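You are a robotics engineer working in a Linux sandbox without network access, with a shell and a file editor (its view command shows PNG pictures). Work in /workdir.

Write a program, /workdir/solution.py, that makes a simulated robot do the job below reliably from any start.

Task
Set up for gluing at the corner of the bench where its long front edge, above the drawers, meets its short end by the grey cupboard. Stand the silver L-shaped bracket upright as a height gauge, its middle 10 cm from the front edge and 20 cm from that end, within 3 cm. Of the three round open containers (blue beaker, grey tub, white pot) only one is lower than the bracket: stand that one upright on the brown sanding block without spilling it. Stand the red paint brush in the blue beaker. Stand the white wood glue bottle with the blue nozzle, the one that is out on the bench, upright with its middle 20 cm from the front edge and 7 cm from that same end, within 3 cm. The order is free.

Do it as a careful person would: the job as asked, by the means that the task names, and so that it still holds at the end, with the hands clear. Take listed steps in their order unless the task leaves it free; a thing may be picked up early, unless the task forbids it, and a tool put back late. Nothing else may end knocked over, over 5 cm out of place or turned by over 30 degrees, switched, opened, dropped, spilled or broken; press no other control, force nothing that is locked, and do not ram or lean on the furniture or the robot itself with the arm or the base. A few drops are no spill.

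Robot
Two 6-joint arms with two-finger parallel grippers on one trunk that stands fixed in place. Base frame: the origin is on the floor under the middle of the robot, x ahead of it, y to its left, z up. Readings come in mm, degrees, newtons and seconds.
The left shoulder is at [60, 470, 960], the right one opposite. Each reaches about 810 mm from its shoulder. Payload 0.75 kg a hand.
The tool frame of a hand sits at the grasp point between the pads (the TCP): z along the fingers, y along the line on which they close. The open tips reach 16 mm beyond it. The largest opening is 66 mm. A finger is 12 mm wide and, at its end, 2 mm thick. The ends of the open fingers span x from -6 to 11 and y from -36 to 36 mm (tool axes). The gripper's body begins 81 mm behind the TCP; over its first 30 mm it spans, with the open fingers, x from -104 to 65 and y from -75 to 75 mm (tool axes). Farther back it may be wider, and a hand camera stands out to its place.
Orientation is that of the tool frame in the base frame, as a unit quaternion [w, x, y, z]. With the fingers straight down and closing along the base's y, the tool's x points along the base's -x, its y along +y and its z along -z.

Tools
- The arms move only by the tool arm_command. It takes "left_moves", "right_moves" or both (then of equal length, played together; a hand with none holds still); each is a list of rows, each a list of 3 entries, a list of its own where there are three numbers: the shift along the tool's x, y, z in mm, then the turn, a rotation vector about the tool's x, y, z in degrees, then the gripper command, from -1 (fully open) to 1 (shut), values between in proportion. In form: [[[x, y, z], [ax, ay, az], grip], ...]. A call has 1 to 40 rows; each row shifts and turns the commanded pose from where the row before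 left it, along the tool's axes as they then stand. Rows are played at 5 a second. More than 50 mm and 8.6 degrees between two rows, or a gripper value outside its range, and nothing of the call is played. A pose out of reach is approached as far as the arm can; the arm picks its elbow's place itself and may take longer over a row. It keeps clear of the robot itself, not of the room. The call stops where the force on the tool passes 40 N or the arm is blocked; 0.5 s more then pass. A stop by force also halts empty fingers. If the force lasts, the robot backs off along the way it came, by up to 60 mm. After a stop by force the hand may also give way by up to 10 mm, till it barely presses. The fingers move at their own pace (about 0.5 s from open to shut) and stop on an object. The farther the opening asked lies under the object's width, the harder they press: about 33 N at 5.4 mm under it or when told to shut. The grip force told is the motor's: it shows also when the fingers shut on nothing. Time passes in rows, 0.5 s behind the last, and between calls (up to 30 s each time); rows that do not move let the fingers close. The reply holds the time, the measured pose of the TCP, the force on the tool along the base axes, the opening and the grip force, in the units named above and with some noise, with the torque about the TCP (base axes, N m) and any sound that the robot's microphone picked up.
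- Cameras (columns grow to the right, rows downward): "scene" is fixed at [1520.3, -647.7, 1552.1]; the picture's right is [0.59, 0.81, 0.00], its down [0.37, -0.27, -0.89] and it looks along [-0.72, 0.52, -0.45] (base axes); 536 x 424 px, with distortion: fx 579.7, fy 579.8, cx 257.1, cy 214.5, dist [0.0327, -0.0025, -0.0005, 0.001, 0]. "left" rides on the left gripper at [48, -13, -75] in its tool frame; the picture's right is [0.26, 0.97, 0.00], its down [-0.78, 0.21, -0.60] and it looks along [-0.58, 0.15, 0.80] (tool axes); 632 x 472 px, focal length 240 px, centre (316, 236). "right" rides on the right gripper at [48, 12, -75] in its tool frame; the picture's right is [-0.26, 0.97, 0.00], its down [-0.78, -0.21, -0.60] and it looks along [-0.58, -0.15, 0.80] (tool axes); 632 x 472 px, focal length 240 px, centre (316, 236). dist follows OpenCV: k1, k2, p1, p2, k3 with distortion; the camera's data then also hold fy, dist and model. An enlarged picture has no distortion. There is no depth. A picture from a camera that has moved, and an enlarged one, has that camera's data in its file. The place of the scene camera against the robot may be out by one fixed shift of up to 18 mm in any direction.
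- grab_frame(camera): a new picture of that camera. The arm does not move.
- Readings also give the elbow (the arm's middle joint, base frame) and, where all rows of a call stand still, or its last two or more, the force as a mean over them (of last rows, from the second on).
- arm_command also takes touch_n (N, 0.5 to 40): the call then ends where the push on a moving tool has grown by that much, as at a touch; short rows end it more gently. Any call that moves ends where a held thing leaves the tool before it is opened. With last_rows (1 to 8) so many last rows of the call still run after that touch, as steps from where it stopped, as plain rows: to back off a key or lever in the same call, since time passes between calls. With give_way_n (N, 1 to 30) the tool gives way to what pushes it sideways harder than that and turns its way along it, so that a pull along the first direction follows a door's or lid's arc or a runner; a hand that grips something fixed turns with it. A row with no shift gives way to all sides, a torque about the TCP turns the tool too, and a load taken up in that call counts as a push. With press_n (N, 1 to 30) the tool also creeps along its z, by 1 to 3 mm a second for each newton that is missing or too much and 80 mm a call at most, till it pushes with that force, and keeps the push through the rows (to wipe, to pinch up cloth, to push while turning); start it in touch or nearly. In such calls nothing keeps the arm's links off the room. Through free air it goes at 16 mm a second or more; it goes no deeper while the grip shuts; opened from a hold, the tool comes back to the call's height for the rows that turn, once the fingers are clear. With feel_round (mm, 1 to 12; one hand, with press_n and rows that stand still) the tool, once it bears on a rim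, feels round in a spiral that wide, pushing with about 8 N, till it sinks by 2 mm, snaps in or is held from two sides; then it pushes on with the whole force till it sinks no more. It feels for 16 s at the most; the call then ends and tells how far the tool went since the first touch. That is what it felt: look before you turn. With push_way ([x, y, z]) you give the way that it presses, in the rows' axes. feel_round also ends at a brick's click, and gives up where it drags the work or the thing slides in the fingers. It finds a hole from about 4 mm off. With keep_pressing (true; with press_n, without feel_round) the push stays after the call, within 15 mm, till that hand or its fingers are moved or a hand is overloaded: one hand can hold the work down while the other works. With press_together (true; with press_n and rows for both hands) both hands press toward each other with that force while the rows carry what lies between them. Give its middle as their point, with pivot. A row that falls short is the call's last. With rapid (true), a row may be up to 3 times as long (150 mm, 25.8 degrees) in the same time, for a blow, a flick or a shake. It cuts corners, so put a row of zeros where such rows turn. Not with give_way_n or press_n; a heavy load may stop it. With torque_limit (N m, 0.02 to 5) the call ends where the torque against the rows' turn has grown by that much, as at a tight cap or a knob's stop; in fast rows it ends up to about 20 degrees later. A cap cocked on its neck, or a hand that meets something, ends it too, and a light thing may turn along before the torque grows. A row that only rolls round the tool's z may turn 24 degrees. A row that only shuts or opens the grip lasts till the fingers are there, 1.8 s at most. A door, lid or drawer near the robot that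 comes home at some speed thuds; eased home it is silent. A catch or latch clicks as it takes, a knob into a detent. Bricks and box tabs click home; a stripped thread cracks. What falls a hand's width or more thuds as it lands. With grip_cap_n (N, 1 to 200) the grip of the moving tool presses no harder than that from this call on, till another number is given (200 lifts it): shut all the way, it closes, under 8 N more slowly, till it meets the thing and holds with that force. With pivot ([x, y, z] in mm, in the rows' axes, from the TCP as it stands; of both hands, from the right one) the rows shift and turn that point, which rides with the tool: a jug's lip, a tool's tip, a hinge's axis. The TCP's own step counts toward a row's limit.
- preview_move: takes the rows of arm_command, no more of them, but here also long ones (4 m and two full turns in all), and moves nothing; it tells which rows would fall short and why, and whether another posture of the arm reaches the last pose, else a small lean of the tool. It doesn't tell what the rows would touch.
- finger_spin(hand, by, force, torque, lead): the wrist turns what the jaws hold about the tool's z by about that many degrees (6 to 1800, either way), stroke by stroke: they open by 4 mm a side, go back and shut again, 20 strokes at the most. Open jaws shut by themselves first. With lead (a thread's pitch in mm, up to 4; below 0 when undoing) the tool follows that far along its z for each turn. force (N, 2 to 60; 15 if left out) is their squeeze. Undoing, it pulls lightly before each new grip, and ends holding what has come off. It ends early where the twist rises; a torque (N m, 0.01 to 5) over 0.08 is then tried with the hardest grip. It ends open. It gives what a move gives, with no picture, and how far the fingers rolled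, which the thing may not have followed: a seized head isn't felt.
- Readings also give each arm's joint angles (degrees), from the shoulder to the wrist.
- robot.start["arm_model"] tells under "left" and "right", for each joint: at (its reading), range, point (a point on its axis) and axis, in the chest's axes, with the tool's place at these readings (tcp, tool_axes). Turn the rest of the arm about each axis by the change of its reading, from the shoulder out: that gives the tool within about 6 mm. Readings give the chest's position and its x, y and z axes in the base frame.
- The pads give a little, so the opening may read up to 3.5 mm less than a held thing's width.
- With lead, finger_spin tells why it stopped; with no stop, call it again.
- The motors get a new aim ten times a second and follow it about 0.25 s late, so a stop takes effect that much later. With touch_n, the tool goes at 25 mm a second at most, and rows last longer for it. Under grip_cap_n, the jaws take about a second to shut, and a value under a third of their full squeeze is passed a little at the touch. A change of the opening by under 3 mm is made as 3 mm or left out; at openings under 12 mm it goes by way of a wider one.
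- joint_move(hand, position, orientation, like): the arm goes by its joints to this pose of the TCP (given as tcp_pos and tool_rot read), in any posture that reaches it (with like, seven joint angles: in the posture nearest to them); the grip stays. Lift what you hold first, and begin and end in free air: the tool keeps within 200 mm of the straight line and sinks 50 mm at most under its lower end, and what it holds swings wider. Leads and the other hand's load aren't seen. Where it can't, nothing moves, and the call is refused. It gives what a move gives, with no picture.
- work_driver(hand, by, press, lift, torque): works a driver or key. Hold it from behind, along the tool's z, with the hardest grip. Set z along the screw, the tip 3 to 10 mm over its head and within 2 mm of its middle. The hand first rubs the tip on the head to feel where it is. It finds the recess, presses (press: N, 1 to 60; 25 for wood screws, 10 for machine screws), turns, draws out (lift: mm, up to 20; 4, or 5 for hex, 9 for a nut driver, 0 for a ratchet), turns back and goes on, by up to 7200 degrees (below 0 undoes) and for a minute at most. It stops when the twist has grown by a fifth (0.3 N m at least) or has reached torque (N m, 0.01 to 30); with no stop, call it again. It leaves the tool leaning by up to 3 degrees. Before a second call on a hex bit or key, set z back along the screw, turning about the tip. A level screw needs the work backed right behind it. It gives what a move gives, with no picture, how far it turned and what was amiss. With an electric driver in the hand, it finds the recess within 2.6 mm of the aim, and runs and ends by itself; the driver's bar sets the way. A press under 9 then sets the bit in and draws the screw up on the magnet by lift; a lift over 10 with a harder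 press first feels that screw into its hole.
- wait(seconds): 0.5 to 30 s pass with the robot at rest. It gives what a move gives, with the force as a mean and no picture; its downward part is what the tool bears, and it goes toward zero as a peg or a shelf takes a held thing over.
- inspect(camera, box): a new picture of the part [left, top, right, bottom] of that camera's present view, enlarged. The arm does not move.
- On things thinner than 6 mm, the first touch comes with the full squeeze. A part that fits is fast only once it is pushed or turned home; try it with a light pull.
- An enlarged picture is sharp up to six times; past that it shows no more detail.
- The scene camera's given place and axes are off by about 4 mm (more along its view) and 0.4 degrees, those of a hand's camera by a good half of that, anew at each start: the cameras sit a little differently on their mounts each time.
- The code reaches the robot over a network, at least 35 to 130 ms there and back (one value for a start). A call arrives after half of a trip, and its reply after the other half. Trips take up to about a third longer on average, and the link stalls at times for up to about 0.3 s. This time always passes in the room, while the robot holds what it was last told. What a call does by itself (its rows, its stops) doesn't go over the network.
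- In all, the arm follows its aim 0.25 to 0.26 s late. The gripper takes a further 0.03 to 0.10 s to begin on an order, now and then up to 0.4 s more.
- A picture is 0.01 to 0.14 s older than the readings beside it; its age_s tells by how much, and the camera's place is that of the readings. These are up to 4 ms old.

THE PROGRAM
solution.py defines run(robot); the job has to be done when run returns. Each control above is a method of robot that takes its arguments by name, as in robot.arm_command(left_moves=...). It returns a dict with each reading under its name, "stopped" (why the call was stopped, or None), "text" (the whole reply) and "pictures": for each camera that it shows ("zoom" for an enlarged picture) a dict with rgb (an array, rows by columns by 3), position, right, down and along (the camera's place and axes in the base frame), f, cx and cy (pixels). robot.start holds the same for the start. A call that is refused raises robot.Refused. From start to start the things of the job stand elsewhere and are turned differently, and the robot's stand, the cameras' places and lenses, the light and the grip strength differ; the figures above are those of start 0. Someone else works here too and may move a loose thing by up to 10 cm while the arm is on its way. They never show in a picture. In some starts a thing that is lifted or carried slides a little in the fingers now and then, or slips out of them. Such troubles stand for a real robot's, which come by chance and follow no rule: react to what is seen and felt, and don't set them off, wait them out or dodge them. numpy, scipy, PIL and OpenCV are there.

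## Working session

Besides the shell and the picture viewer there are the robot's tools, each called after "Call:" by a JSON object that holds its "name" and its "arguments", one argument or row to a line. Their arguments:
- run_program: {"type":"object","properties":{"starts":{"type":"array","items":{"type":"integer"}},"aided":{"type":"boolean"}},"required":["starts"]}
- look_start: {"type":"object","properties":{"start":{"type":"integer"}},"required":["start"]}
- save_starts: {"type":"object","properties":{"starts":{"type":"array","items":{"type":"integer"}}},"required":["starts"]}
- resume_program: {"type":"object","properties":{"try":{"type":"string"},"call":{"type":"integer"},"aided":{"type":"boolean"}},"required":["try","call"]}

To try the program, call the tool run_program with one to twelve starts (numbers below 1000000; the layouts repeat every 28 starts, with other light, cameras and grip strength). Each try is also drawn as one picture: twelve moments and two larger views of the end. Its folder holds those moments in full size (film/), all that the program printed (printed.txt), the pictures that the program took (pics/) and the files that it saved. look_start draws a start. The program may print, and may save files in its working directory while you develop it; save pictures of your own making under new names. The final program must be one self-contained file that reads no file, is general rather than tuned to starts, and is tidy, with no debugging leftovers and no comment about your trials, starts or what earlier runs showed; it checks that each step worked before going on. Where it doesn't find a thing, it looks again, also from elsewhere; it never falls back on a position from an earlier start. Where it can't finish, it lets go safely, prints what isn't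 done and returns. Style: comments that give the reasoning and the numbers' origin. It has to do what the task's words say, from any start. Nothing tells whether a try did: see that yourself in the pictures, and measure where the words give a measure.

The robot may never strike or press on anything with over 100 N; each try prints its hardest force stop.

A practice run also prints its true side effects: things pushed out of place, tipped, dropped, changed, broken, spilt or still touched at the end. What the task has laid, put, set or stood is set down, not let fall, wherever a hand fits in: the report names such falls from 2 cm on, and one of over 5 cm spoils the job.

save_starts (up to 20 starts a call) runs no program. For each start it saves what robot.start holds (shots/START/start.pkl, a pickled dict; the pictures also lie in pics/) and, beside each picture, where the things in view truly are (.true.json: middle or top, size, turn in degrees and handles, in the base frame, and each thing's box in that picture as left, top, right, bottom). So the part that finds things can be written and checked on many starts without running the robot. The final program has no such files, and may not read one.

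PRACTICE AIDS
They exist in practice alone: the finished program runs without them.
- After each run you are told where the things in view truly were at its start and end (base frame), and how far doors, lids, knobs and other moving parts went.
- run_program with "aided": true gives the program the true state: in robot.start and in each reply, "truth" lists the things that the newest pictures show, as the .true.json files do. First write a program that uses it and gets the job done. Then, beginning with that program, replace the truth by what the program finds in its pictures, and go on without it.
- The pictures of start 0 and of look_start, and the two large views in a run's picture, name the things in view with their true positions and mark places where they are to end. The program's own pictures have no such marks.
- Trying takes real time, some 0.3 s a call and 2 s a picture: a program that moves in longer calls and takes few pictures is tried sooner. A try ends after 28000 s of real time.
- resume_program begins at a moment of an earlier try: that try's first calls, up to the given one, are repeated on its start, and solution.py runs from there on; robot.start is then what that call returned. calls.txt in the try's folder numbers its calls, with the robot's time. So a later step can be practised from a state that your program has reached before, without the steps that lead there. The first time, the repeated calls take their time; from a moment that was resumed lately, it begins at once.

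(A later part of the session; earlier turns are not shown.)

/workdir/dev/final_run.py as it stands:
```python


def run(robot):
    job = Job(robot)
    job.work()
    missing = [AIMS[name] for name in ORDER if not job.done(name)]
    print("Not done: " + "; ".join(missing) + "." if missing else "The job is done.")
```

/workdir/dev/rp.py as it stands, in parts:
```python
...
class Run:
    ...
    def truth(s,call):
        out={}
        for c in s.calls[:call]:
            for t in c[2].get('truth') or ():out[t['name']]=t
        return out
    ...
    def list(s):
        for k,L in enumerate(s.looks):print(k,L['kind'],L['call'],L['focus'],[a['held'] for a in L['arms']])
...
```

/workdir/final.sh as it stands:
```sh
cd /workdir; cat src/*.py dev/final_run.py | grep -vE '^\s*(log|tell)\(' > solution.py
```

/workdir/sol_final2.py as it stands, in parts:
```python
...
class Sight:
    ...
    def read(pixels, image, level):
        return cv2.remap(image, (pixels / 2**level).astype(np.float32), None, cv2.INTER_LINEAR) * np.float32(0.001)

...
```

Call:
{"name": "run_program", "arguments": {
  "starts": [2001,2097,2002,2090,2098,2052,2013,2075,2091,1004],
  "aided": true
}}

```text
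start 2001: the program ran to its end; ended at 642 s after 491 calls; force stops 0; side effects: none; picture: runs/030_start2001/film.png
truly, at the start (base frame, mm): angle bracket middle [559.0, 220.0, 880.0], turned -12.0 degrees; workbench top top [1204.0, -352.0, 850.0], turned -135.0 degrees; glue pot middle [508.0, 130.0, 870.0], turned -170.0 degrees; sanding block middle [370.0, -13.0, 865.0], turned 36.0 degrees; paint brush middle [613.0, -182.0, 857.0], turned 157.0 degrees; water beaker middle [604.0, 9.0, 890.0], turned 156.0 degrees; glue bottle middle [664.0, 121.0, 937.0], turned -172.0 degrees; drawer box right wheel middle [451.0, 471.0, 842.0], turned to 0.0 degrees (shut 0.0, open 360.0)
truly, at the end (base frame, mm): angle bracket middle [498.0, -67.0, 880.0], turned 15.0 degrees; workbench top top [1204.0, -352.0, 850.0], turned -135.0 degrees; glue pot middle [371.0, -13.0, 900.0], turned 160.0 degrees; sanding block middle [370.0, -14.0, 865.0], turned 36.0 degrees; paint brush middle [598.0, -13.0, 936.0], turned 75.0 degrees; water beaker middle [604.0, 9.0, 890.0], turned 156.0 degrees; glue bottle middle [475.0, 96.0, 937.0], turned 151.0 degrees; drawer box right wheel middle [451.0, 471.0, 842.0], turned to 0.0 degrees (shut 0.0, open 360.0); glue tub middle [665.0, -71.0, 893.0], turned -135.0 degrees; frontless drawer box middle [459.0, 672.0, 863.0], turned -135.0 degrees
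truly, parts that move: drawer box right wheel turns from 0 (shut) to 360 (open) degrees: 0 at the start, 0 to 0 on the way, 0 at the end; mirror panel turns from 0 (shut) to 50 (open) degrees: 0 at the start, 0 to 0 on the way, 0 at the end; left bench drawer slides from 0 (shut) to 380 (open) mm: 0 at the start, 0 to 0 on the way, 0 at the end; mirror light key slides from 0 (shut) to 3 (open) mm: -0 at the start, -0 to -0 on the way, -0 at the end
Trouble: the bracket has slid in the fingers
Trouble: right arm stopped: stopped in row 20 (right hand): the held thing left the tool; the commanded pose is now the measured one
Trouble: the bottle has slipped out
done ['bracket', 'pot', 'brush', 'bottle']

start 2097: the program ran to its end; ended at 496 s after 370 calls; force stops 0; side effects: none; picture: runs/030_start2097/film.png
truly, at the start (base frame, mm): angle bracket middle [528.0, 182.0, 880.0], turned 171.0 degrees; workbench top top [1203.0, -352.0, 850.0], turned -135.0 degrees; glue pot middle [450.0, 127.0, 870.0], turned -141.0 degrees; sanding block middle [388.0, 32.0, 865.0], turned 133.0 degrees; paint brush middle [711.0, -233.0, 857.0], turned 132.0 degrees; water beaker middle [544.0, 29.0, 890.0], turned 117.0 degrees; glue bottle middle [651.0, 172.0, 937.0], turned 20.0 degrees; hand vacuum power button middle [280.0, 877.0, 952.0], slid to -0.0 (shut 0.0, open 2.0); hand vacuum middle [214.0, 923.0, 876.0], turned -35.0 degrees; frontless drawer box middle [460.0, 672.0, 863.0], turned -135.0 degrees; drawer box right wheel middle [451.0, 471.0, 842.0], turned to 0.0 degrees (shut 0.0, open 360.0)
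truly, at the end (base frame, mm): angle bracket middle [499.0, -69.0, 880.0], turned -105.0 degrees; workbench top top [1203.0, -352.0, 850.0], turned -135.0 degrees; glue pot middle [393.0, 29.0, 900.0], turned -151.0 degrees; sanding block middle [388.0, 32.0, 865.0], turned 133.0 degrees; paint brush middle [536.0, 8.0, 936.0], turned 69.0 degrees; water beaker middle [544.0, 29.0, 890.0], turned 117.0 degrees; glue bottle middle [477.0, 93.0, 937.0], turned -16.0 degrees; drawer box right wheel middle [451.0, 471.0, 842.0], turned to 0.0 degrees (shut 0.0, open 360.0); glue tub middle [665.0, -71.0, 893.0], turned -135.0 degrees; frontless drawer box middle [460.0, 672.0, 863.0], turned -135.0 degrees; right cam lock middle [280.0, 659.0, 892.0], turned to 0.0 degrees (shut 0.0, open 185.0)
truly, parts that move: hand vacuum power button slides from 0 (shut) to 2 (open) mm: -0 at the start, -0 to -0 on the way, -0 at the end; drawer box right wheel turns from 0 (shut) to 360 (open) degrees: 0 at the start, 0 to 0 on the way, 0 at the end; mirror panel turns from 0 (shut) to 50 (open) degrees: 0 at the start, 0 to 0 on the way, 0 at the end; right cam lock turns from 0 (shut) to 185 (open) degrees: 0 at the start, 0 to 0 on the way, 0 at the end; mirror light key slides from 0 (shut) to 3 (open) mm: -0 at the start, -0 to -0 on the way, -0 at the end; left bench drawer slides from 0 (shut) to 380 (open) mm: 0 at the start, 0 to 0 on the way, 0 at the end
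Trouble: the bracket has moved
done ['bracket', 'pot', 'brush', 'bottle']

start 2002: the program ran to its end; ended at 325 s after 272 calls; force stops 0; side effects: none; picture: runs/030_start2002/film.png
truly, at the start (base frame, mm): angle bracket middle [503.0, 309.0, 880.0], turned -178.0 degrees; workbench top top [1168.0, -246.0, 850.0], turned -135.0 degrees; glue pot middle [412.0, 231.0, 870.0], turned 127.0 degrees; sanding block middle [354.0, 112.0, 865.0], turned 16.0 degrees; paint brush middle [511.0, -118.0, 857.0], turned -47.0 degrees; water beaker middle [518.0, 146.0, 890.0], turned -173.0 degrees; glue bottle middle [626.0, 237.0, 937.0], turned -42.0 degrees; glue tub middle [629.0, 35.0, 893.0], turned -135.0 degrees
truly, at the end (base frame, mm): angle bracket middle [466.0, 34.0, 880.0], turned -121.0 degrees; workbench top top [1168.0, -246.0, 850.0], turned -135.0 degrees; glue pot middle [351.0, 112.0, 900.0], turned 127.0 degrees; sanding block middle [354.0, 112.0, 865.0], turned 16.0 degrees; paint brush middle [522.0, 124.0, 936.0], turned 103.0 degrees; water beaker middle [518.0, 146.0, 890.0], turned -173.0 degrees; glue bottle middle [440.0, 204.0, 937.0], turned -77.0 degrees; drawer box right wheel middle [416.0, 577.0, 842.0], turned to 0.0 degrees (shut 0.0, open 360.0); glue tub middle [629.0, 35.0, 893.0], turned -135.0 degrees
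truly, parts that move: drawer box right wheel turns from 0 (shut) to 360 (open) degrees: 0 at the start, 0 to 0 on the way, 0 at the end; mirror panel turns from 0 (shut) to 50 (open) degrees: 0 at the start, 0 to 0 on the way, 0 at the end; left bench drawer slides from 0 (shut) to 380 (open) mm: 0 at the start, 0 to 0 on the way, 0 at the end
Trouble: the pot has slid in the fingers
done ['bracket', 'pot', 'brush', 'bottle']

start 2090: the program ran to its end; ended at 485 s after 392 calls; force stops 1, the hardest at 40 N; side effects: none; picture: runs/030_start2090/film.png
truly, at the start (base frame, mm): angle bracket middle [525.0, 185.0, 880.0], turned 61.0 degrees; workbench top top [1203.0, -352.0, 850.0], turned -135.0 degrees; glue pot middle [455.0, 66.0, 870.0], turned 125.0 degrees; sanding block middle [349.0, 13.0, 865.0], turned 51.0 degrees; paint brush middle [722.0, -248.0, 857.0], turned -13.0 degrees; water beaker middle [592.0, 30.0, 890.0], turned 90.0 degrees; glue bottle middle [636.0, 196.0, 937.0], turned -14.0 degrees; glue tub middle [665.0, -71.0, 893.0], turned -135.0 degrees
truly, at the end (base frame, mm): angle bracket middle [498.0, -72.0, 880.0], turned 30.0 degrees; workbench top top [1203.0, -352.0, 850.0], turned -135.0 degrees; glue pot middle [348.0, 14.0, 900.0], turned 105.0 degrees; sanding block middle [349.0, 13.0, 865.0], turned 51.0 degrees; paint brush middle [604.0, 12.0, 936.0], turned 120.0 degrees; water beaker middle [593.0, 31.0, 890.0], turned 90.0 degrees; glue bottle middle [477.0, 93.0, 937.0], turned -48.0 degrees; drawer box right wheel middle [451.0, 471.0, 842.0], turned to 0.0 degrees (shut 0.0, open 360.0); glue tub middle [665.0, -71.0, 893.0], turned -135.0 degrees; frontless drawer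 box middle [460.0, 672.0, 863.0], turned -135.0 degrees
truly, parts that move: drawer box right wheel turns from 0 (shut) to 360 (open) degrees: 0 at the start, 0 to 0 on the way, 0 at the end; right cam lock turns from 0 (shut) to 185 (open) degrees: 0 at the start, 0 to 0 on the way, 0 at the end; mirror panel turns from 0 (shut) to 50 (open) degrees: 0 at the start, 0 to 0 on the way, 0 at the end; left bench drawer slides from 0 (shut) to 380 (open) mm: 0 at the start, 0 to 0 on the way, 0 at the end; mirror light key slides from 0 (shut) to 3 (open) mm: -0 at the start, -0 to -0 on the way, -0 at the end
Trouble: right arm stopped: stopped in row 1 (right hand): the force on the tool passed its limit at 40 N (the readings are from after the stop); the commanded pose is now the measured one
done ['bracket', 'pot', 'brush', 'bottle']

start 2098: the program ran to its end; ended at 334 s after 265 calls; force stops 0; side effects: none; picture: runs/030_start2098/film.png
truly, at the start (base frame, mm): angle bracket middle [481.0, 214.0, 880.0], turned 112.0 degrees; workbench top top [1168.0, -317.0, 850.0], turned -135.0 degrees; glue pot middle [411.0, 127.0, 870.0], turned -147.0 degrees; sanding block middle [335.0, 48.0, 865.0], turned -32.0 degrees; paint brush middle [531.0, -186.0, 857.0], turned -35.0 degrees; water beaker middle [535.0, 74.0, 890.0], turned 72.0 degrees; glue bottle middle [677.0, 163.0, 937.0], turned -88.0 degrees; glue tub middle [629.0, -35.0, 893.0], turned -135.0 degrees; drawer box right wheel middle [416.0, 506.0, 842.0], turned to 0.0 degrees (shut 0.0, open 360.0)
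truly, at the end (base frame, mm): angle bracket middle [463.0, -36.0, 880.0], turned 60.0 degrees; workbench top top [1168.0, -317.0, 850.0], turned -135.0 degrees; glue pot middle [339.0, 45.0, 900.0], turned -167.0 degrees; sanding block middle [335.0, 48.0, 865.0], turned -32.0 degrees; paint brush middle [531.0, 49.0, 936.0], turned 73.0 degrees; water beaker middle [538.0, 71.0, 890.0], turned 69.0 degrees; glue bottle middle [444.0, 129.0, 937.0], turned -129.0 degrees; drawer box right wheel middle [416.0, 506.0, 842.0], turned to 0.0 degrees (shut 0.0, open 360.0); glue tub middle [629.0, -35.0, 893.0], turned -135.0 degrees
truly, parts that move: drawer box right wheel turns from 0 (shut) to 360 (open) degrees: 0 at the start, 0 to 0 on the way, 0 at the end; mirror panel turns from 0 (shut) to 50 (open) degrees: 0 at the start, 0 to 0 on the way, 0 at the end; mirror light key slides from 0 (shut) to 3 (open) mm: -0 at the start, -0 to -0 on the way, -0 at the end; left bench drawer slides from 0 (shut) to 380 (open) mm: 0 at the start, 0 to 0 on the way, 0 at the end
done ['bracket', 'pot', 'brush', 'bottle']

start 2052: the program ran to its end; ended at 374 s after 301 calls; force stops 0; side effects: none; picture: runs/030_start2052/film.png
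truly, at the start (base frame, mm): angle bracket middle [516.0, 246.0, 880.0], turned -65.0 degrees; workbench top top [1168.0, -317.0, 850.0], turned -135.0 degrees; glue pot middle [419.0, 140.0, 870.0], turned 137.0 degrees; sanding block middle [348.0, 57.0, 865.0], turned 99.0 degrees; paint brush middle [657.0, -262.0, 857.0], turned -137.0 degrees; water beaker middle [511.0, 46.0, 890.0], turned 164.0 degrees; glue bottle middle [705.0, 118.0, 937.0], turned 42.0 degrees; glue tub middle [629.0, -35.0, 893.0], turned -135.0 degrees; drawer box right wheel middle [416.0, 506.0, 842.0], turned to 0.0 degrees (shut 0.0, open 360.0)
truly, at the end (base frame, mm): angle bracket middle [466.0, -34.0, 880.0], turned -90.0 degrees; workbench top top [1168.0, -317.0, 850.0], turned -135.0 degrees; glue pot middle [347.0, 53.0, 900.0], turned 128.0 degrees; sanding block middle [348.0, 57.0, 865.0], turned 99.0 degrees; paint brush middle [518.0, 25.0, 936.0], turned 107.0 degrees; water beaker middle [512.0, 46.0, 890.0], turned 164.0 degrees; glue bottle middle [445.0, 131.0, 937.0], turned -10.0 degrees; drawer box right wheel middle [416.0, 506.0, 842.0], turned to 0.0 degrees (shut 0.0, open 360.0); glue tub middle [629.0, -35.0, 893.0], turned -135.0 degrees
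truly, parts that move: drawer box right wheel turns from 0 (shut) to 360 (open) degrees: 0 at the start, 0 to 0 on the way, 0 at the end; mirror panel turns from 0 (shut) to 50 (open) degrees: 0 at the start, 0 to 0 on the way, 0 at the end; mirror light key slides from 0 (shut) to 3 (open) mm: -0 at the start, -0 to -0 on the way, -0 at the end
done ['bracket', 'pot', 'brush', 'bottle']

start 2013: the program ran to its end; ended at 400 s after 306 calls; force stops 0; side effects: none; picture: runs/030_start2013/film.png
truly, at the start (base frame, mm): angle bracket middle [527.0, 183.0, 880.0], turned 171.0 degrees; workbench top top [1204.0, -352.0, 850.0], turned -135.0 degrees; glue pot middle [450.0, 127.0, 870.0], turned -141.0 degrees; sanding block middle [388.0, 32.0, 865.0], turned 133.0 degrees; paint brush middle [711.0, -233.0, 857.0], turned 132.0 degrees; water beaker middle [544.0, 29.0, 890.0], turned 117.0 degrees; glue bottle middle [651.0, 172.0, 937.0], turned 20.0 degrees; drawer box right wheel middle [451.0, 471.0, 842.0], turned to 0.0 degrees (shut 0.0, open 360.0)
truly, at the end (base frame, mm): angle bracket middle [491.0, -72.0, 880.0], turned -120.0 degrees; workbench top top [1204.0, -352.0, 850.0], turned -135.0 degrees; glue pot middle [390.0, 31.0, 900.0], turned -161.0 degrees; sanding block middle [388.0, 32.0, 865.0], turned 133.0 degrees; paint brush middle [531.0, 10.0, 936.0], turned 56.0 degrees; water beaker middle [544.0, 29.0, 890.0], turned 117.0 degrees; glue bottle middle [476.0, 91.0, 937.0], turned -9.0 degrees; drawer box right wheel middle [451.0, 471.0, 842.0], turned to 0.0 degrees (shut 0.0, open 360.0); glue tub middle [665.0, -71.0, 893.0], turned -135.0 degrees; frontless drawer box middle [459.0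, 672.0, 863.0], turned -135.0 degrees
truly, parts that move: drawer box right wheel turns from 0 (shut) to 360 (open) degrees: 0 at the start, 0 to 0 on the way, 0 at the end; mirror panel turns from 0 (shut) to 50 (open) degrees: 0 at the start, 0 to 0 on the way, 0 at the end; mirror light key slides from 0 (shut) to 3 (open) mm: -0 at the start, -0 to -0 on the way, -0 at the end; left bench drawer slides from 0 (shut) to 380 (open) mm: 0 at the start, 0 to 0 on the way, 0 at the end; right cam lock turns from 0 (shut) to 185 (open) degrees: 0 at the start, 0 to 0 on the way, 0 at the end
done ['bracket', 'pot', 'brush', 'bottle']

start 2075: the program ran to its end; ended at 402 s after 306 calls; force stops 0; side effects: none; picture: runs/030_start2075/film.png
truly, at the start (base frame, mm): angle bracket middle [496.0, 231.0, 880.0], turned -92.0 degrees; workbench top top [1168.0, -317.0, 850.0], turned -135.0 degrees; glue pot middle [538.0, 148.0, 870.0], turned 40.0 degrees; sanding block middle [341.0, 58.0, 865.0], turned 35.0 degrees; paint brush middle [697.0, -230.0, 857.0], turned -78.0 degrees; water beaker middle [613.0, 76.0, 890.0], turned 43.0 degrees; glue bottle middle [657.0, 183.0, 937.0], turned 122.0 degrees; glue tub middle [629.0, -35.0, 893.0], turned -135.0 degrees
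truly, at the end (base frame, mm): angle bracket middle [462.0, -34.0, 880.0], turned -106.0 degrees; workbench top top [1168.0, -317.0, 850.0], turned -135.0 degrees; glue pot middle [345.0, 57.0, 900.0], turned 9.0 degrees; sanding block middle [341.0, 58.0, 865.0], turned 35.0 degrees; paint brush middle [602.0, 55.0, 936.0], turned 61.0 degrees; water beaker middle [613.0, 76.0, 890.0], turned 44.0 degrees; glue bottle middle [443.0, 131.0, 937.0], turned 86.0 degrees; drawer box right wheel middle [416.0, 506.0, 842.0], turned to 0.0 degrees (shut 0.0, open 360.0); glue tub middle [629.0, -35.0, 893.0], turned -135.0 degrees; frontless drawer box middle [424.0, 707.0, 863.0], turned -135.0 degrees
truly, parts that move: drawer box right wheel turns from 0 (shut) to 360 (open) degrees: 0 at the start, 0 to 0 on the way, 0 at the end; mirror panel turns from 0 (shut) to 50 (open) degrees: 0 at the start, 0 to 0 on the way, 0 at the end; mirror light key slides from 0 (shut) to 3 (open) mm: -0 at the start, -0 to -0 on the way, -0 at the end; left bench drawer slides from 0 (shut) to 380 (open) mm: 0 at the start, 0 to 0 on the way, 0 at the end
done ['bracket', 'pot', 'brush', 'bottle']

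start 2091: the program ran to its end; ended at 420 s after 319 calls; force stops 0; side effects: none; picture: runs/030_start2091/film.png
truly, at the start (base frame, mm): angle bracket middle [530.0, 200.0, 880.0], turned 64.0 degrees; workbench top top [1204.0, -352.0, 850.0], turned -135.0 degrees; glue pot middle [453.0, 120.0, 870.0], turned -148.0 degrees; sanding block middle [378.0, 1.0, 865.0], turned 36.0 degrees; paint brush middle [703.0, -287.0, 857.0], turned 134.0 degrees; water beaker middle [548.0, 15.0, 890.0], turned -135.0 degrees; glue bottle middle [653.0, 168.0, 937.0], turned -46.0 degrees
truly, at the end (base frame, mm): angle bracket middle [491.0, -65.0, 880.0], turned 30.0 degrees; workbench top top [1204.0, -352.0, 850.0], turned -135.0 degrees; glue pot middle [377.0, -3.0, 900.0], turned -158.0 degrees; sanding block middle [378.0, 1.0, 865.0], turned 36.0 degrees; paint brush middle [543.0, -8.0, 936.0], turned 74.0 degrees; water beaker middle [549.0, 15.0, 890.0], turned -137.0 degrees; glue bottle middle [475.0, 92.0, 937.0], turned -77.0 degrees; drawer box right wheel middle [451.0, 471.0, 842.0], turned to 0.0 degrees (shut 0.0, open 360.0); glue tub middle [665.0, -71.0, 893.0], turned -135.0 degrees; frontless drawer box middle [459.0, 672.0, 863.0], turned -135.0 degrees
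truly, parts that move: mirror panel turns from 0 (shut) to 50 (open) degrees: 0 at the start, 0 to 0 on the way, 0 at the end; drawer box right wheel turns from 0 (shut) to 360 (open) degrees: 0 at the start, 0 to 0 on the way, 0 at the end; right cam lock turns from 0 (shut) to 185 (open) degrees: 0 at the start, 0 to 0 on the way, 0 at the end; mirror light key slides from 0 (shut) to 3 (open) mm: -0 at the start, -0 to -0 on the way, -0 at the end
done ['bracket', 'pot', 'brush', 'bottle']

start 1004: the program ran to its end; ended at 622 s after 494 calls; force stops 0; side effects: none; picture: runs/030_start1004/film.png
truly, at the start (base frame, mm): angle bracket middle [494.0, 245.0, 880.0], turned 49.0 degrees; workbench top top [1168.0, -317.0, 850.0], turned -135.0 degrees; glue pot middle [419.0, 118.0, 870.0], turned 50.0 degrees; sanding block middle [334.0, 45.0, 865.0], turned 1.0 degrees; paint brush middle [579.0, -224.0, 857.0], turned 142.0 degrees; water beaker middle [526.0, 38.0, 890.0], turned 149.0 degrees; glue bottle middle [660.0, 169.0, 937.0], turned 141.0 degrees; glue tub middle [629.0, -35.0, 893.0], turned -135.0 degrees
truly, at the end (base frame, mm): angle bracket middle [464.0, -38.0, 880.0], turned 30.0 degrees; workbench top top [1168.0, -317.0, 850.0], turned -135.0 degrees; glue pot middle [335.0, 39.0, 900.0], turned 31.0 degrees; sanding block middle [335.0, 44.0, 865.0], turned 1.0 degrees; paint brush middle [519.0, 16.0, 936.0], turned 72.0 degrees; water beaker middle [526.0, 38.0, 890.0], turned 149.0 degrees; glue bottle middle [442.0, 131.0, 937.0], turned 107.0 degrees; drawer box right wheel middle [416.0, 506.0, 842.0], turned to 0.0 degrees (shut 0.0, open 360.0); glue tub middle [629.0, -35.0, 893.0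], turned -135.0 degrees; frontless drawer box middle [424.0, 707.0, 863.0], turned -135.0 degrees
truly, parts that move: drawer box right wheel turns from 0 (shut) to 360 (open) degrees: 0 at the start, 0 to 0 on the way, 0 at the end; mirror panel turns from 0 (shut) to 50 (open) degrees: 0 at the start, 0 to 0 on the way, 0 at the end; mirror light key slides from 0 (shut) to 3 (open) mm: -0 at the start, -0 to -0 on the way, -0 at the end; left bench drawer slides from 0 (shut) to 380 (open) mm: 0 at the start, 0 to 0 on the way, 0 at the end
Trouble: right arm stopped: stopped in row 17 (right hand): the held thing left the tool; the commanded pose is now the measured one
Trouble: left arm stopped: stopped in row 13 (left hand): the held thing left the tool; the commanded pose is now the measured one
done ['bracket', 'pot', 'brush', 'bottle']
```

```bash
cd /workdir; sh final.sh; cmp solution.py sol_final2.py && echo "solution.py = final2"
for s in 2090 2001 1004; do echo "== $s"; grep -v '  fit ' runs/030_start$s/log.txt | grep -B4 -A3 'STOP\|TROUBLE' | cut -c1-190; done
```

```text
solution.py = final2
== 2090
155 209s grip brush right 5.68 42.5 [ 30.  45.  67. -39.  44.  66.] at -62 side 0 pitch 40
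158 220s   settle 70.0 1.1317282094035734
164 224s   settle 28 1.4998020861317776
171 229s   settle 0 3.646517547817529
177 232s STOP stopped in row ([-5.4, -3.7, -3.8], [29, 46, 64, -38, 45, 65])
177 232s TROUBLE Trouble right arm stopped: stopped in row 1 (right hand): the force on the tool passed its limit at 40 N (the readings are from after the stop); the commanded pose is now th
244 327s KNOWN bea 588,31,850/0 blo 345,14,850/51 bot 632,197,850/167 tub 661,-69,850/0 bru 718,-247,850/-12 pot 343,14,880/-19 bra 494,-71,850/30
244 327s STEP brush
248 327s grip brush right 5.86 42.5 [  28.   49.   55.  -24.   55. -129.] at -62 side 0 pitch 30
== 2001
88 144s   closed 1.6 32.9 [ 3.5 -0.4  0.6  1.6  0.3  1. ]
93 146s    in hand [-0.1 -0.4  0.6  0.8  0.  -1.3] gap -1.226922988891601
93 146s place bracket 0.2
98 155s    in hand [ -0.1   0.2 -10.6   2.7   1.   -1.2] gap -0.28528022766113215
98 155s TROUBLE Moved the bracket has slid in the fingers
98 155s KNOWN bea 605,10,850/0 blo 370,-10,850/35 bot 664,122,850/9 tub 665,-67,850/0 bru 616,-181,850/157 pot 509,133,850/0 bra 498,-66,862/13 up[-0.02  0.04  1.  ]
98 155s STEP bracket
98 155s place bracket 0.0
--
173 240s   settle 0 1.3307956932394363
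179 244s   closed 39.7 33.0 [ 0.  -0.3 -1.1  0.1 -0.6 -0.2]
185 247s    in hand [-0.9 -0.7 -0.3 -1.   0.1  0.3] gap 5.216974258422852
185 247s handover 2.01 [150. 140. 130.] [ 38.  32.  79.  66.  35. -23.]
186 255s STOP stopped in row ([-2.5, -1.4, -0.7], [33, 24, 85, 38, 43, -11])
186 255s TROUBLE Trouble right arm stopped: stopped in row 20 (right hand): the held thing left the tool; the commanded pose is now the measured one
253 353s KNOWN bea 605,10,850/0 blo 370,-10,850/36 bot 665,121,850/9 tub 665,-68,850/0 bru 495,-134,850/-149 pot 372,-10,880/-30 bra 499,-65,850/14
253 353s STEP brush
257 353s grip brush right 4.91 59.0 [39. 27. 93. -5. 41. 12.] at 30 side 0 pitch -20
--
342 481s   settle 70.0 3.4544404459171214
347 484s   settle 28 0.8210157368690677
352 487s   settle 0 0.8343293666423137
357 489s   closed 28.8 32.9 [ 0.  -0.   1.3 -0.2 -0.2  0.1]
365 493s TROUBLE Trouble the bottle has slipped out
432 587s KNOWN bea 605,9,850/0 blo 370,-11,850/36 bot 662,121,850/7 tub 666,-68,850/0 bru 596,-18,935/74 up[-0.93 -0.    0.38] pot 371,-11,880/-30 bra 499,-65,850/14
432 587s STEP bottle
436 587s grip bottle left 0.25 54 [  21.   40.   73.  108.   34. -118.] at 4 side 0 pitch 29
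== 1004
167 228s   settle 0 2.519582614149147
173 231s   closed 20.6 27.6 [-1.   0.4 -0.7 -0.2 -0.2  0.2]
179 233s    in hand [-0.2 -0.1  2.2 -0.5 -0.3 -0.2] gap 3.5656280517578125
179 233s dip right 0.31
180 239s STOP stopped in row ([-6.8, -2.2, -1.8], [15, 44, 56, 36, 69, -5])
180 239s TROUBLE Trouble right arm stopped: stopped in row 17 (right hand): the held thing left the tool; the commanded pose is now the measured one
247 329s KNOWN bea 530,36,850/0 blo 338,43,850/1 bot 663,166,850/137 tub 633,-37,850/0 bru 568,-205,850/179 pot 338,38,880/-19 bra 467,-40,850/29
247 329s STEP brush
251 329s grip brush right 4.04 34.0 [ 34.  34.  87. -44.  32.  67.] at -24 side 0 pitch -40
--
355 463s   settle 0 0.6513507308184177
360 465s   closed 29.0 28.3 [-0.8 -0.5  0.2  0.  -0.1  0. ]
366 468s    in hand [ 0.8 -1.5 -0.9 -0.4 -0.2  3.5] gap -5.046051025390625
366 468s place bottle 0.03
367 473s STOP stopped in row ([-4.4, 5.2, -1.8], [50, 33, 74, -78, 65, 101])
367 473s TROUBLE Trouble left arm stopped: stopped in row 13 (left hand): the held thing left the tool; the commanded pose is now the measured one
434 568s KNOWN bea 529,36,850/0 blo 337,43,850/0 bot 611,156,850/144 tub 633,-36,850/0 bru 524,19,941/71 up[-0.93  0.   -0.37] pot 338,38,880/-19 bra 467,-40,850/29
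434 568s STEP bottle
438 568s grip bottle left 0.02 54 [  14.   38.   71.   78.   57. -100.] at -6 side 0 pitch -46
```

```bash
cd /workdir; cat src/c_arm.py | sed -n '1,175p' | grep -n -A75 '^class Arm' | tail -5 >/dev/null; sed -n '/    def follow/,$p' src/c_arm.py; grep -c DOUBT runs/030*/log.txt | tr '\n' ' '; grep -h refound runs/030*/log.txt
```

```text
    def follow(self, path, pace=30.0):
        """Run a path of joint angles, easing in and out, at up to `pace` mm a row."""
        path = np.vstack([self.q, path])
        along = np.r_[0, np.cumsum(strides(self.chain.tool(path)) + 1e-6)]
        count = max(2, int(np.ceil(along[-1] / pace * np.pi / 2)))
        at = along[-1] * (1 - np.cos(np.pi * np.arange(1, count + 1) / count)) / 2
        self.drive(np.array([np.interp(at, along, column) for column in path.T]).T)

    def settle(self, pose, within=3.0, tries=4, point=(0, 0, 0)):
        """Nudge the joints till the tool is at the pose, as measured at a point of the tool frame.

        An error across the jaws counts double. The sticky shoulder and elbow are asked for
        little, and less still where they would have to turn back; the wrist makes up for them.
        """
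        weights = np.array([1, 2, 1, 1, 1, 1.0])
        for _ in range(tries):
            q, now = self.q, self.pose
            miss = weights * twist_between(now @ shift(*point), pose @ shift(*point))
            if np.linalg.norm(miss[:3]) <= within and np.linalg.norm(miss[3:]) < 3:
                return
            slope = np.kron(np.eye(2), now[:3, :3].T) @ self.chain.jacobian(q)
            slope[:3] += np.radians(np.cross(slope[3:].T, point).T)
            slope *= weights[:, None]
            step = np.zeros(6)
            for _ in range(3):
                reluctance = np.where(step * self.way < 0, [1.5, 6, 3, 0.5, 0.5, 0.3], [1.5, 2, 1.5, 0.5, 0.5, 0.3])
                step = np.linalg.solve(slope.T @ slope + np.diag(reluctance**2), slope.T @ miss)
            self.drive([q + step], eagerness=0.8)  # rather short than past: a second turn would hunt

    def line(self, start, goal):
        """Joint angles along the straight way between two poses."""
        twist = twist_between(start, goal)
        count = int(max(np.linalg.norm(twist[:3]) / 8, np.linalg.norm(twist[3:]) / 4)) + 1
        return self.chain.joints(np.array([start @ screw(twist * k / count) for k in range(1, count + 1)]))

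    def slide(self, goal, pace=12.0):
        """Go straight to a pose nearby. A joint that would jump tells of the wrist turning over."""
        path = self.line(self.pose, goal)
        if not np.isfinite(path).all() or abs(np.diff(np.vstack([self.q, path]), axis=0)).max() > 45:
            raise Trouble(f"the {self.side} arm cannot go straight there")
        self.follow(path, pace)


class Link:
    """The robot and its newest readings."""

    def __init__(self, robot):
        self.robot, self.state = robot, robot.start
        self.failures = Trouble, robot.Refused, ValueError, cv2.error  # the last two: a fit with nothing to go by
runs/030_start1004/log.txt:0 runs/030_start2001/log.txt:0 runs/030_start2002/log.txt:0 runs/030_start2013/log.txt:0 runs/030_start2052/log.txt:0 runs/030_start2075/log.txt:0 runs/030_start2090/log.txt:0 runs/030_start2091/log.txt:0 runs/030_start2097/log.txt:0 runs/030_start2098/log.txt:0 211 317s    refound bracket [10.  90.5  0.   0.  -0.  -7.7]
```

```bash
cd /workdir; export OMP_NUM_THREADS=1 OPENBLAS_NUM_THREADS=1; python - <<'EOF'
import sys;sys.argv=['x']
exec(open('/workdir/dev/rp.py').read().split("if __name__")[0])
r=Run('030_start2090')
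for i in list(range(168,180))+list(range(258,274)):
    n,k,o=r.calls[i]
    if n=='arm_command' and 'right_moves' in k:
        m=k['right_moves'];t=r.truth(i+1)['paint brush']['centre']
        print(i+1,len(m),'rows grip %.2f'%m[-1][2],{a:b for a,b in k.items() if 'moves' not in a},'tcp',o['right_tcp_pos'],'F',o['right_force'],'w',o['right_grip_width'],o['right_finger_force'],'brush',t)
print(r.calls[176][2]['text'][:300])
EOF
grep -v '  fit ' runs/030_start2090/log.txt | sed -n '/STEP brush/,/dip/p' | cut -c1-150 | head -24; sed -n '/    def drive/,/    def follow/p' src/c_arm.py
```

```text
169 9 rows grip -0.29 {} tcp [652.3, -231.5, 867.2] F [-21.0, -9.6, 4.8] w 43.1 0.1 brush [722.0, -248.0, 857.0]
170 1 rows grip -0.29 {} tcp [653.5, -231.9, 867.1] F [-22.7, -8.5, 7.6] w 43.1 1.0 brush [722.0, -248.0, 857.0]
171 1 rows grip -0.29 {} tcp [655.1, -231.9, 867.0] F [-1.9, 2.3, 9.0] w 43.1 0.7 brush [722.0, -248.0, 857.0]
176 4 rows grip 0.02 {} tcp [655.5, -234.5, 866.7] F [-15.7, -5.1, 11.9] w 32.5 0.8 brush [722.0, -248.0, 857.0]
177 2 rows grip 1.00 {'grip_cap_n': 200} tcp [655.9, -235.8, 866.9] F [-5.4, -3.7, -3.8] w 30.4 2.7 brush [723.0, -248.0, 857.0]
178 2 rows grip -0.29 {} tcp [655.4, -235.3, 866.9] F [-8.8, -5.3, -0.6] w 42.8 0.0 brush [723.0, -248.0, 857.0]
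179 11 rows grip -0.29 {} tcp [639.9, -231.3, 923.1] F [5.0, 2.7, -8.5] w 42.8 0.0 brush [723.0, -248.0, 857.0]
180 24 rows grip -0.29 {} tcp [614.1, -223.6, 1076.5] F [-19.3, -14.0, -10.5] w 42.8 0.1 brush [723.0, -248.0, 857.0]
263 8 rows grip -0.29 {} tcp [650.4, -235.3, 865.4] F [-20.3, -9.5, 1.4] w 42.8 0.1 brush [723.0, -248.0, 857.0]
264 1 rows grip -0.29 {} tcp [652.3, -233.9, 865.8] F [-15.1, -6.9, 2.8] w 42.8 0.1 brush [723.0, -248.0, 857.0]
269 3 rows grip 0.02 {} tcp [653.5, -233.3, 864.9] F [-21.3, -12.8, 2.7] w 32.5 0.1 brush [723.0, -248.0, 857.0]
270 2 rows grip 1.00 {'grip_cap_n': 200} tcp [653.5, -232.3, 865.0] F [-21.5, -12.2, 3.3] w 23.9 20.5 brush [723.0, -248.0, 857.0]
271 6 rows grip 1.00 {} tcp [652.0, -231.5, 871.3] F [0.7, 1.7, -8.4] w 23.9 20.7 brush [721.0, -247.0, 862.0]
272 1 rows grip 1.00 {} tcp [653.5, -233.0, 888.0] F [9.9, 5.5, -6.2] w 23.9 19.8 brush [723.0, -249.0, 880.0]
clock: 232.2
left_tcp_pos: [502.8, 403.2, 1197.3]
left_tool_rot: [0.21, 0.62, -0.592, 0.47]
left_force: [-3.8, -0.9, -2.6]
left_mean force: [-2.82, -0.97, 0.14]
left_ft_torque: [-0.08, -0.09, 0.03]
left_grip_width: 66.0
left_finger_force: 0.0
left_joint angles: [-14.4, 6.0, 0.0, 76.5, 61.2, 86.6, 80
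149 198s STEP brush
155 209s grip brush right 5.68 42.5 [ 30.  45.  67. -39.  44.  66.] at -62 side 0 pitch 40
158 220s   settle 70.0 1.1317282094035734
164 224s   settle 28 1.4998020861317776
171 229s   settle 0 3.646517547817529
177 232s STOP stopped in row ([-5.4, -3.7, -3.8], [29, 46, 64, -38, 45, 65])
177 232s TROUBLE Trouble right arm stopped: stopped in row 1 (right hand): the force on the tool passed its limit at 40 N (the readings are from after
244 327s KNOWN bea 588,31,850/0 blo 345,14,850/51 bot 632,197,850/167 tub 661,-69,850/0 bru 718,-247,850/-12 pot 343,14,880/-19 bra 494,-71,850/30
244 327s STEP brush
248 327s grip brush right 5.86 42.5 [  28.   49.   55.  -24.   55. -129.] at -62 side 0 pitch 30
251 346s   settle 70.0 2.784436460072255
258 351s   settle 28 0.6598316885057565
264 354s   settle 0 0.793553318573429
270 358s   closed 23.9 20.5 [-0.1 -1.1  1.5  0.1  0.6 -0.2]
276 360s    in hand [ 0.4 -0.5  0.3  1.6 -0.1 -1.5] gap 2.285888671875
276 360s handover 2.36 [150. 140. 170.] [  30.   49.   60.   95.   76. -109.]
282 374s    in hand [ 0.1 -0.7 -0.9  0.5  1.  -0.7] gap 2.080723762512207
282 374s grip brush left 1.62 46 [ 38.  27.  78.  44.  41. 119.] at -22 side 0 pitch 10
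285 381s   settle 70.0 3.8655007615482777
289 381s    in hand [ 0.4  0.8 -6.5  0.1  5.   0.7] gap 2.5690135955810547
290 384s   settle 28 1.9810596545831363
294 384s    in hand [ 0.1 -0.5  2.3  0.2 -0.9 -0.7] gap 1.2553892135620117
296 388s   settle 0 0.7044049072236392
300 388s    in hand [-0.8 -0.4 -0.6  0.8  0.4 -0.2] gap 2.0459680557250977
    def drive(self, points, eagerness=1.0):
        """One row for each set of joint angles, with the aim leading by each joint's friction."""
        q = self.q
        origin = self.aim - q - self.lead(q, self.way)
        turning = q.copy()  # where each joint was farthest along its present way
        rows = []
        for point in points:
            turns = (abs(point - turning) > 0.07) & ((point - turning) * self.way <= 0)
            self.way = np.where(turns, np.sign(point - turning) * eagerness, self.way)
            turning = np.where((point - turning) * self.way > 0, point, turning)
            aim = origin + point + self.lead(point, self.way)
            size = twist_between(self.chain.tool(self.aim), self.chain.tool(aim))
            # A row may shift 50 mm and turn 8.6 degrees at most.
            parts = int(max(np.linalg.norm(size[:3]) / 47, np.linalg.norm(size[3:]) / 8)) + 1
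            poses = self.chain.tool(np.linspace(self.aim, aim, parts + 1))
            rows += [self.row(twist_between(a, b)) for a, b in zip(poses, poses[1:])]
            self.aim = aim
        self.play(rows)

    def follow(self, path, pace=30.0):
```

```bash
cd /workdir; cmp solution.py sol_final2.py && python dev/lint.py; grep -nE 'truth|log\(|tell\(|open\(|pickle|start [0-9]' solution.py | head; tail -22 solution.py
```

```text
undefined set()
1827 lines; longest 120
584:        return np.log(laid[..., :3].astype(np.float32) + 8), seen
594:        self.wood = np.median(colour[beige], axis=0) if beige.sum() > 500 else np.log([180.0, 150.0, 110.0])
748:# Ranges of log(red / green), log(green / blue) and log brightness, each less that of the
787:            layer = np.log(self.view.image[..., k] + np.float32(8)) - wood
825:        burnt = tones @ UNMIX > np.log(245 + 8) - self.view.arm.wood
                    self.step(name)
                    failures[name] += 0.25  # so that doing it over and over comes to an end, too
                    blocked.clear()
                else:
                    self.confirm()
                    if all(self.done(name) or failures[name] >= PATIENCE for name in ORDER):
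                        return
            except self.link.failures as error:
                print(f"Trouble: {error}")
                trouble, weight = error, 0.25 if isinstance(error, Moved) else 1  # a mere shift costs little
                failures[name] += weight
                blocked[name] += isinstance(error, Blocked)
                for arm in self.arms:
                    arm.troubles += weight
        self.give_up()


def run(robot):
    job = Job(robot)
    job.work()
    missing = [AIMS[name] for name in ORDER if not job.done(name)]
    print("Not done: " + "; ".join(missing) + "." if missing else "The job is done.")
```

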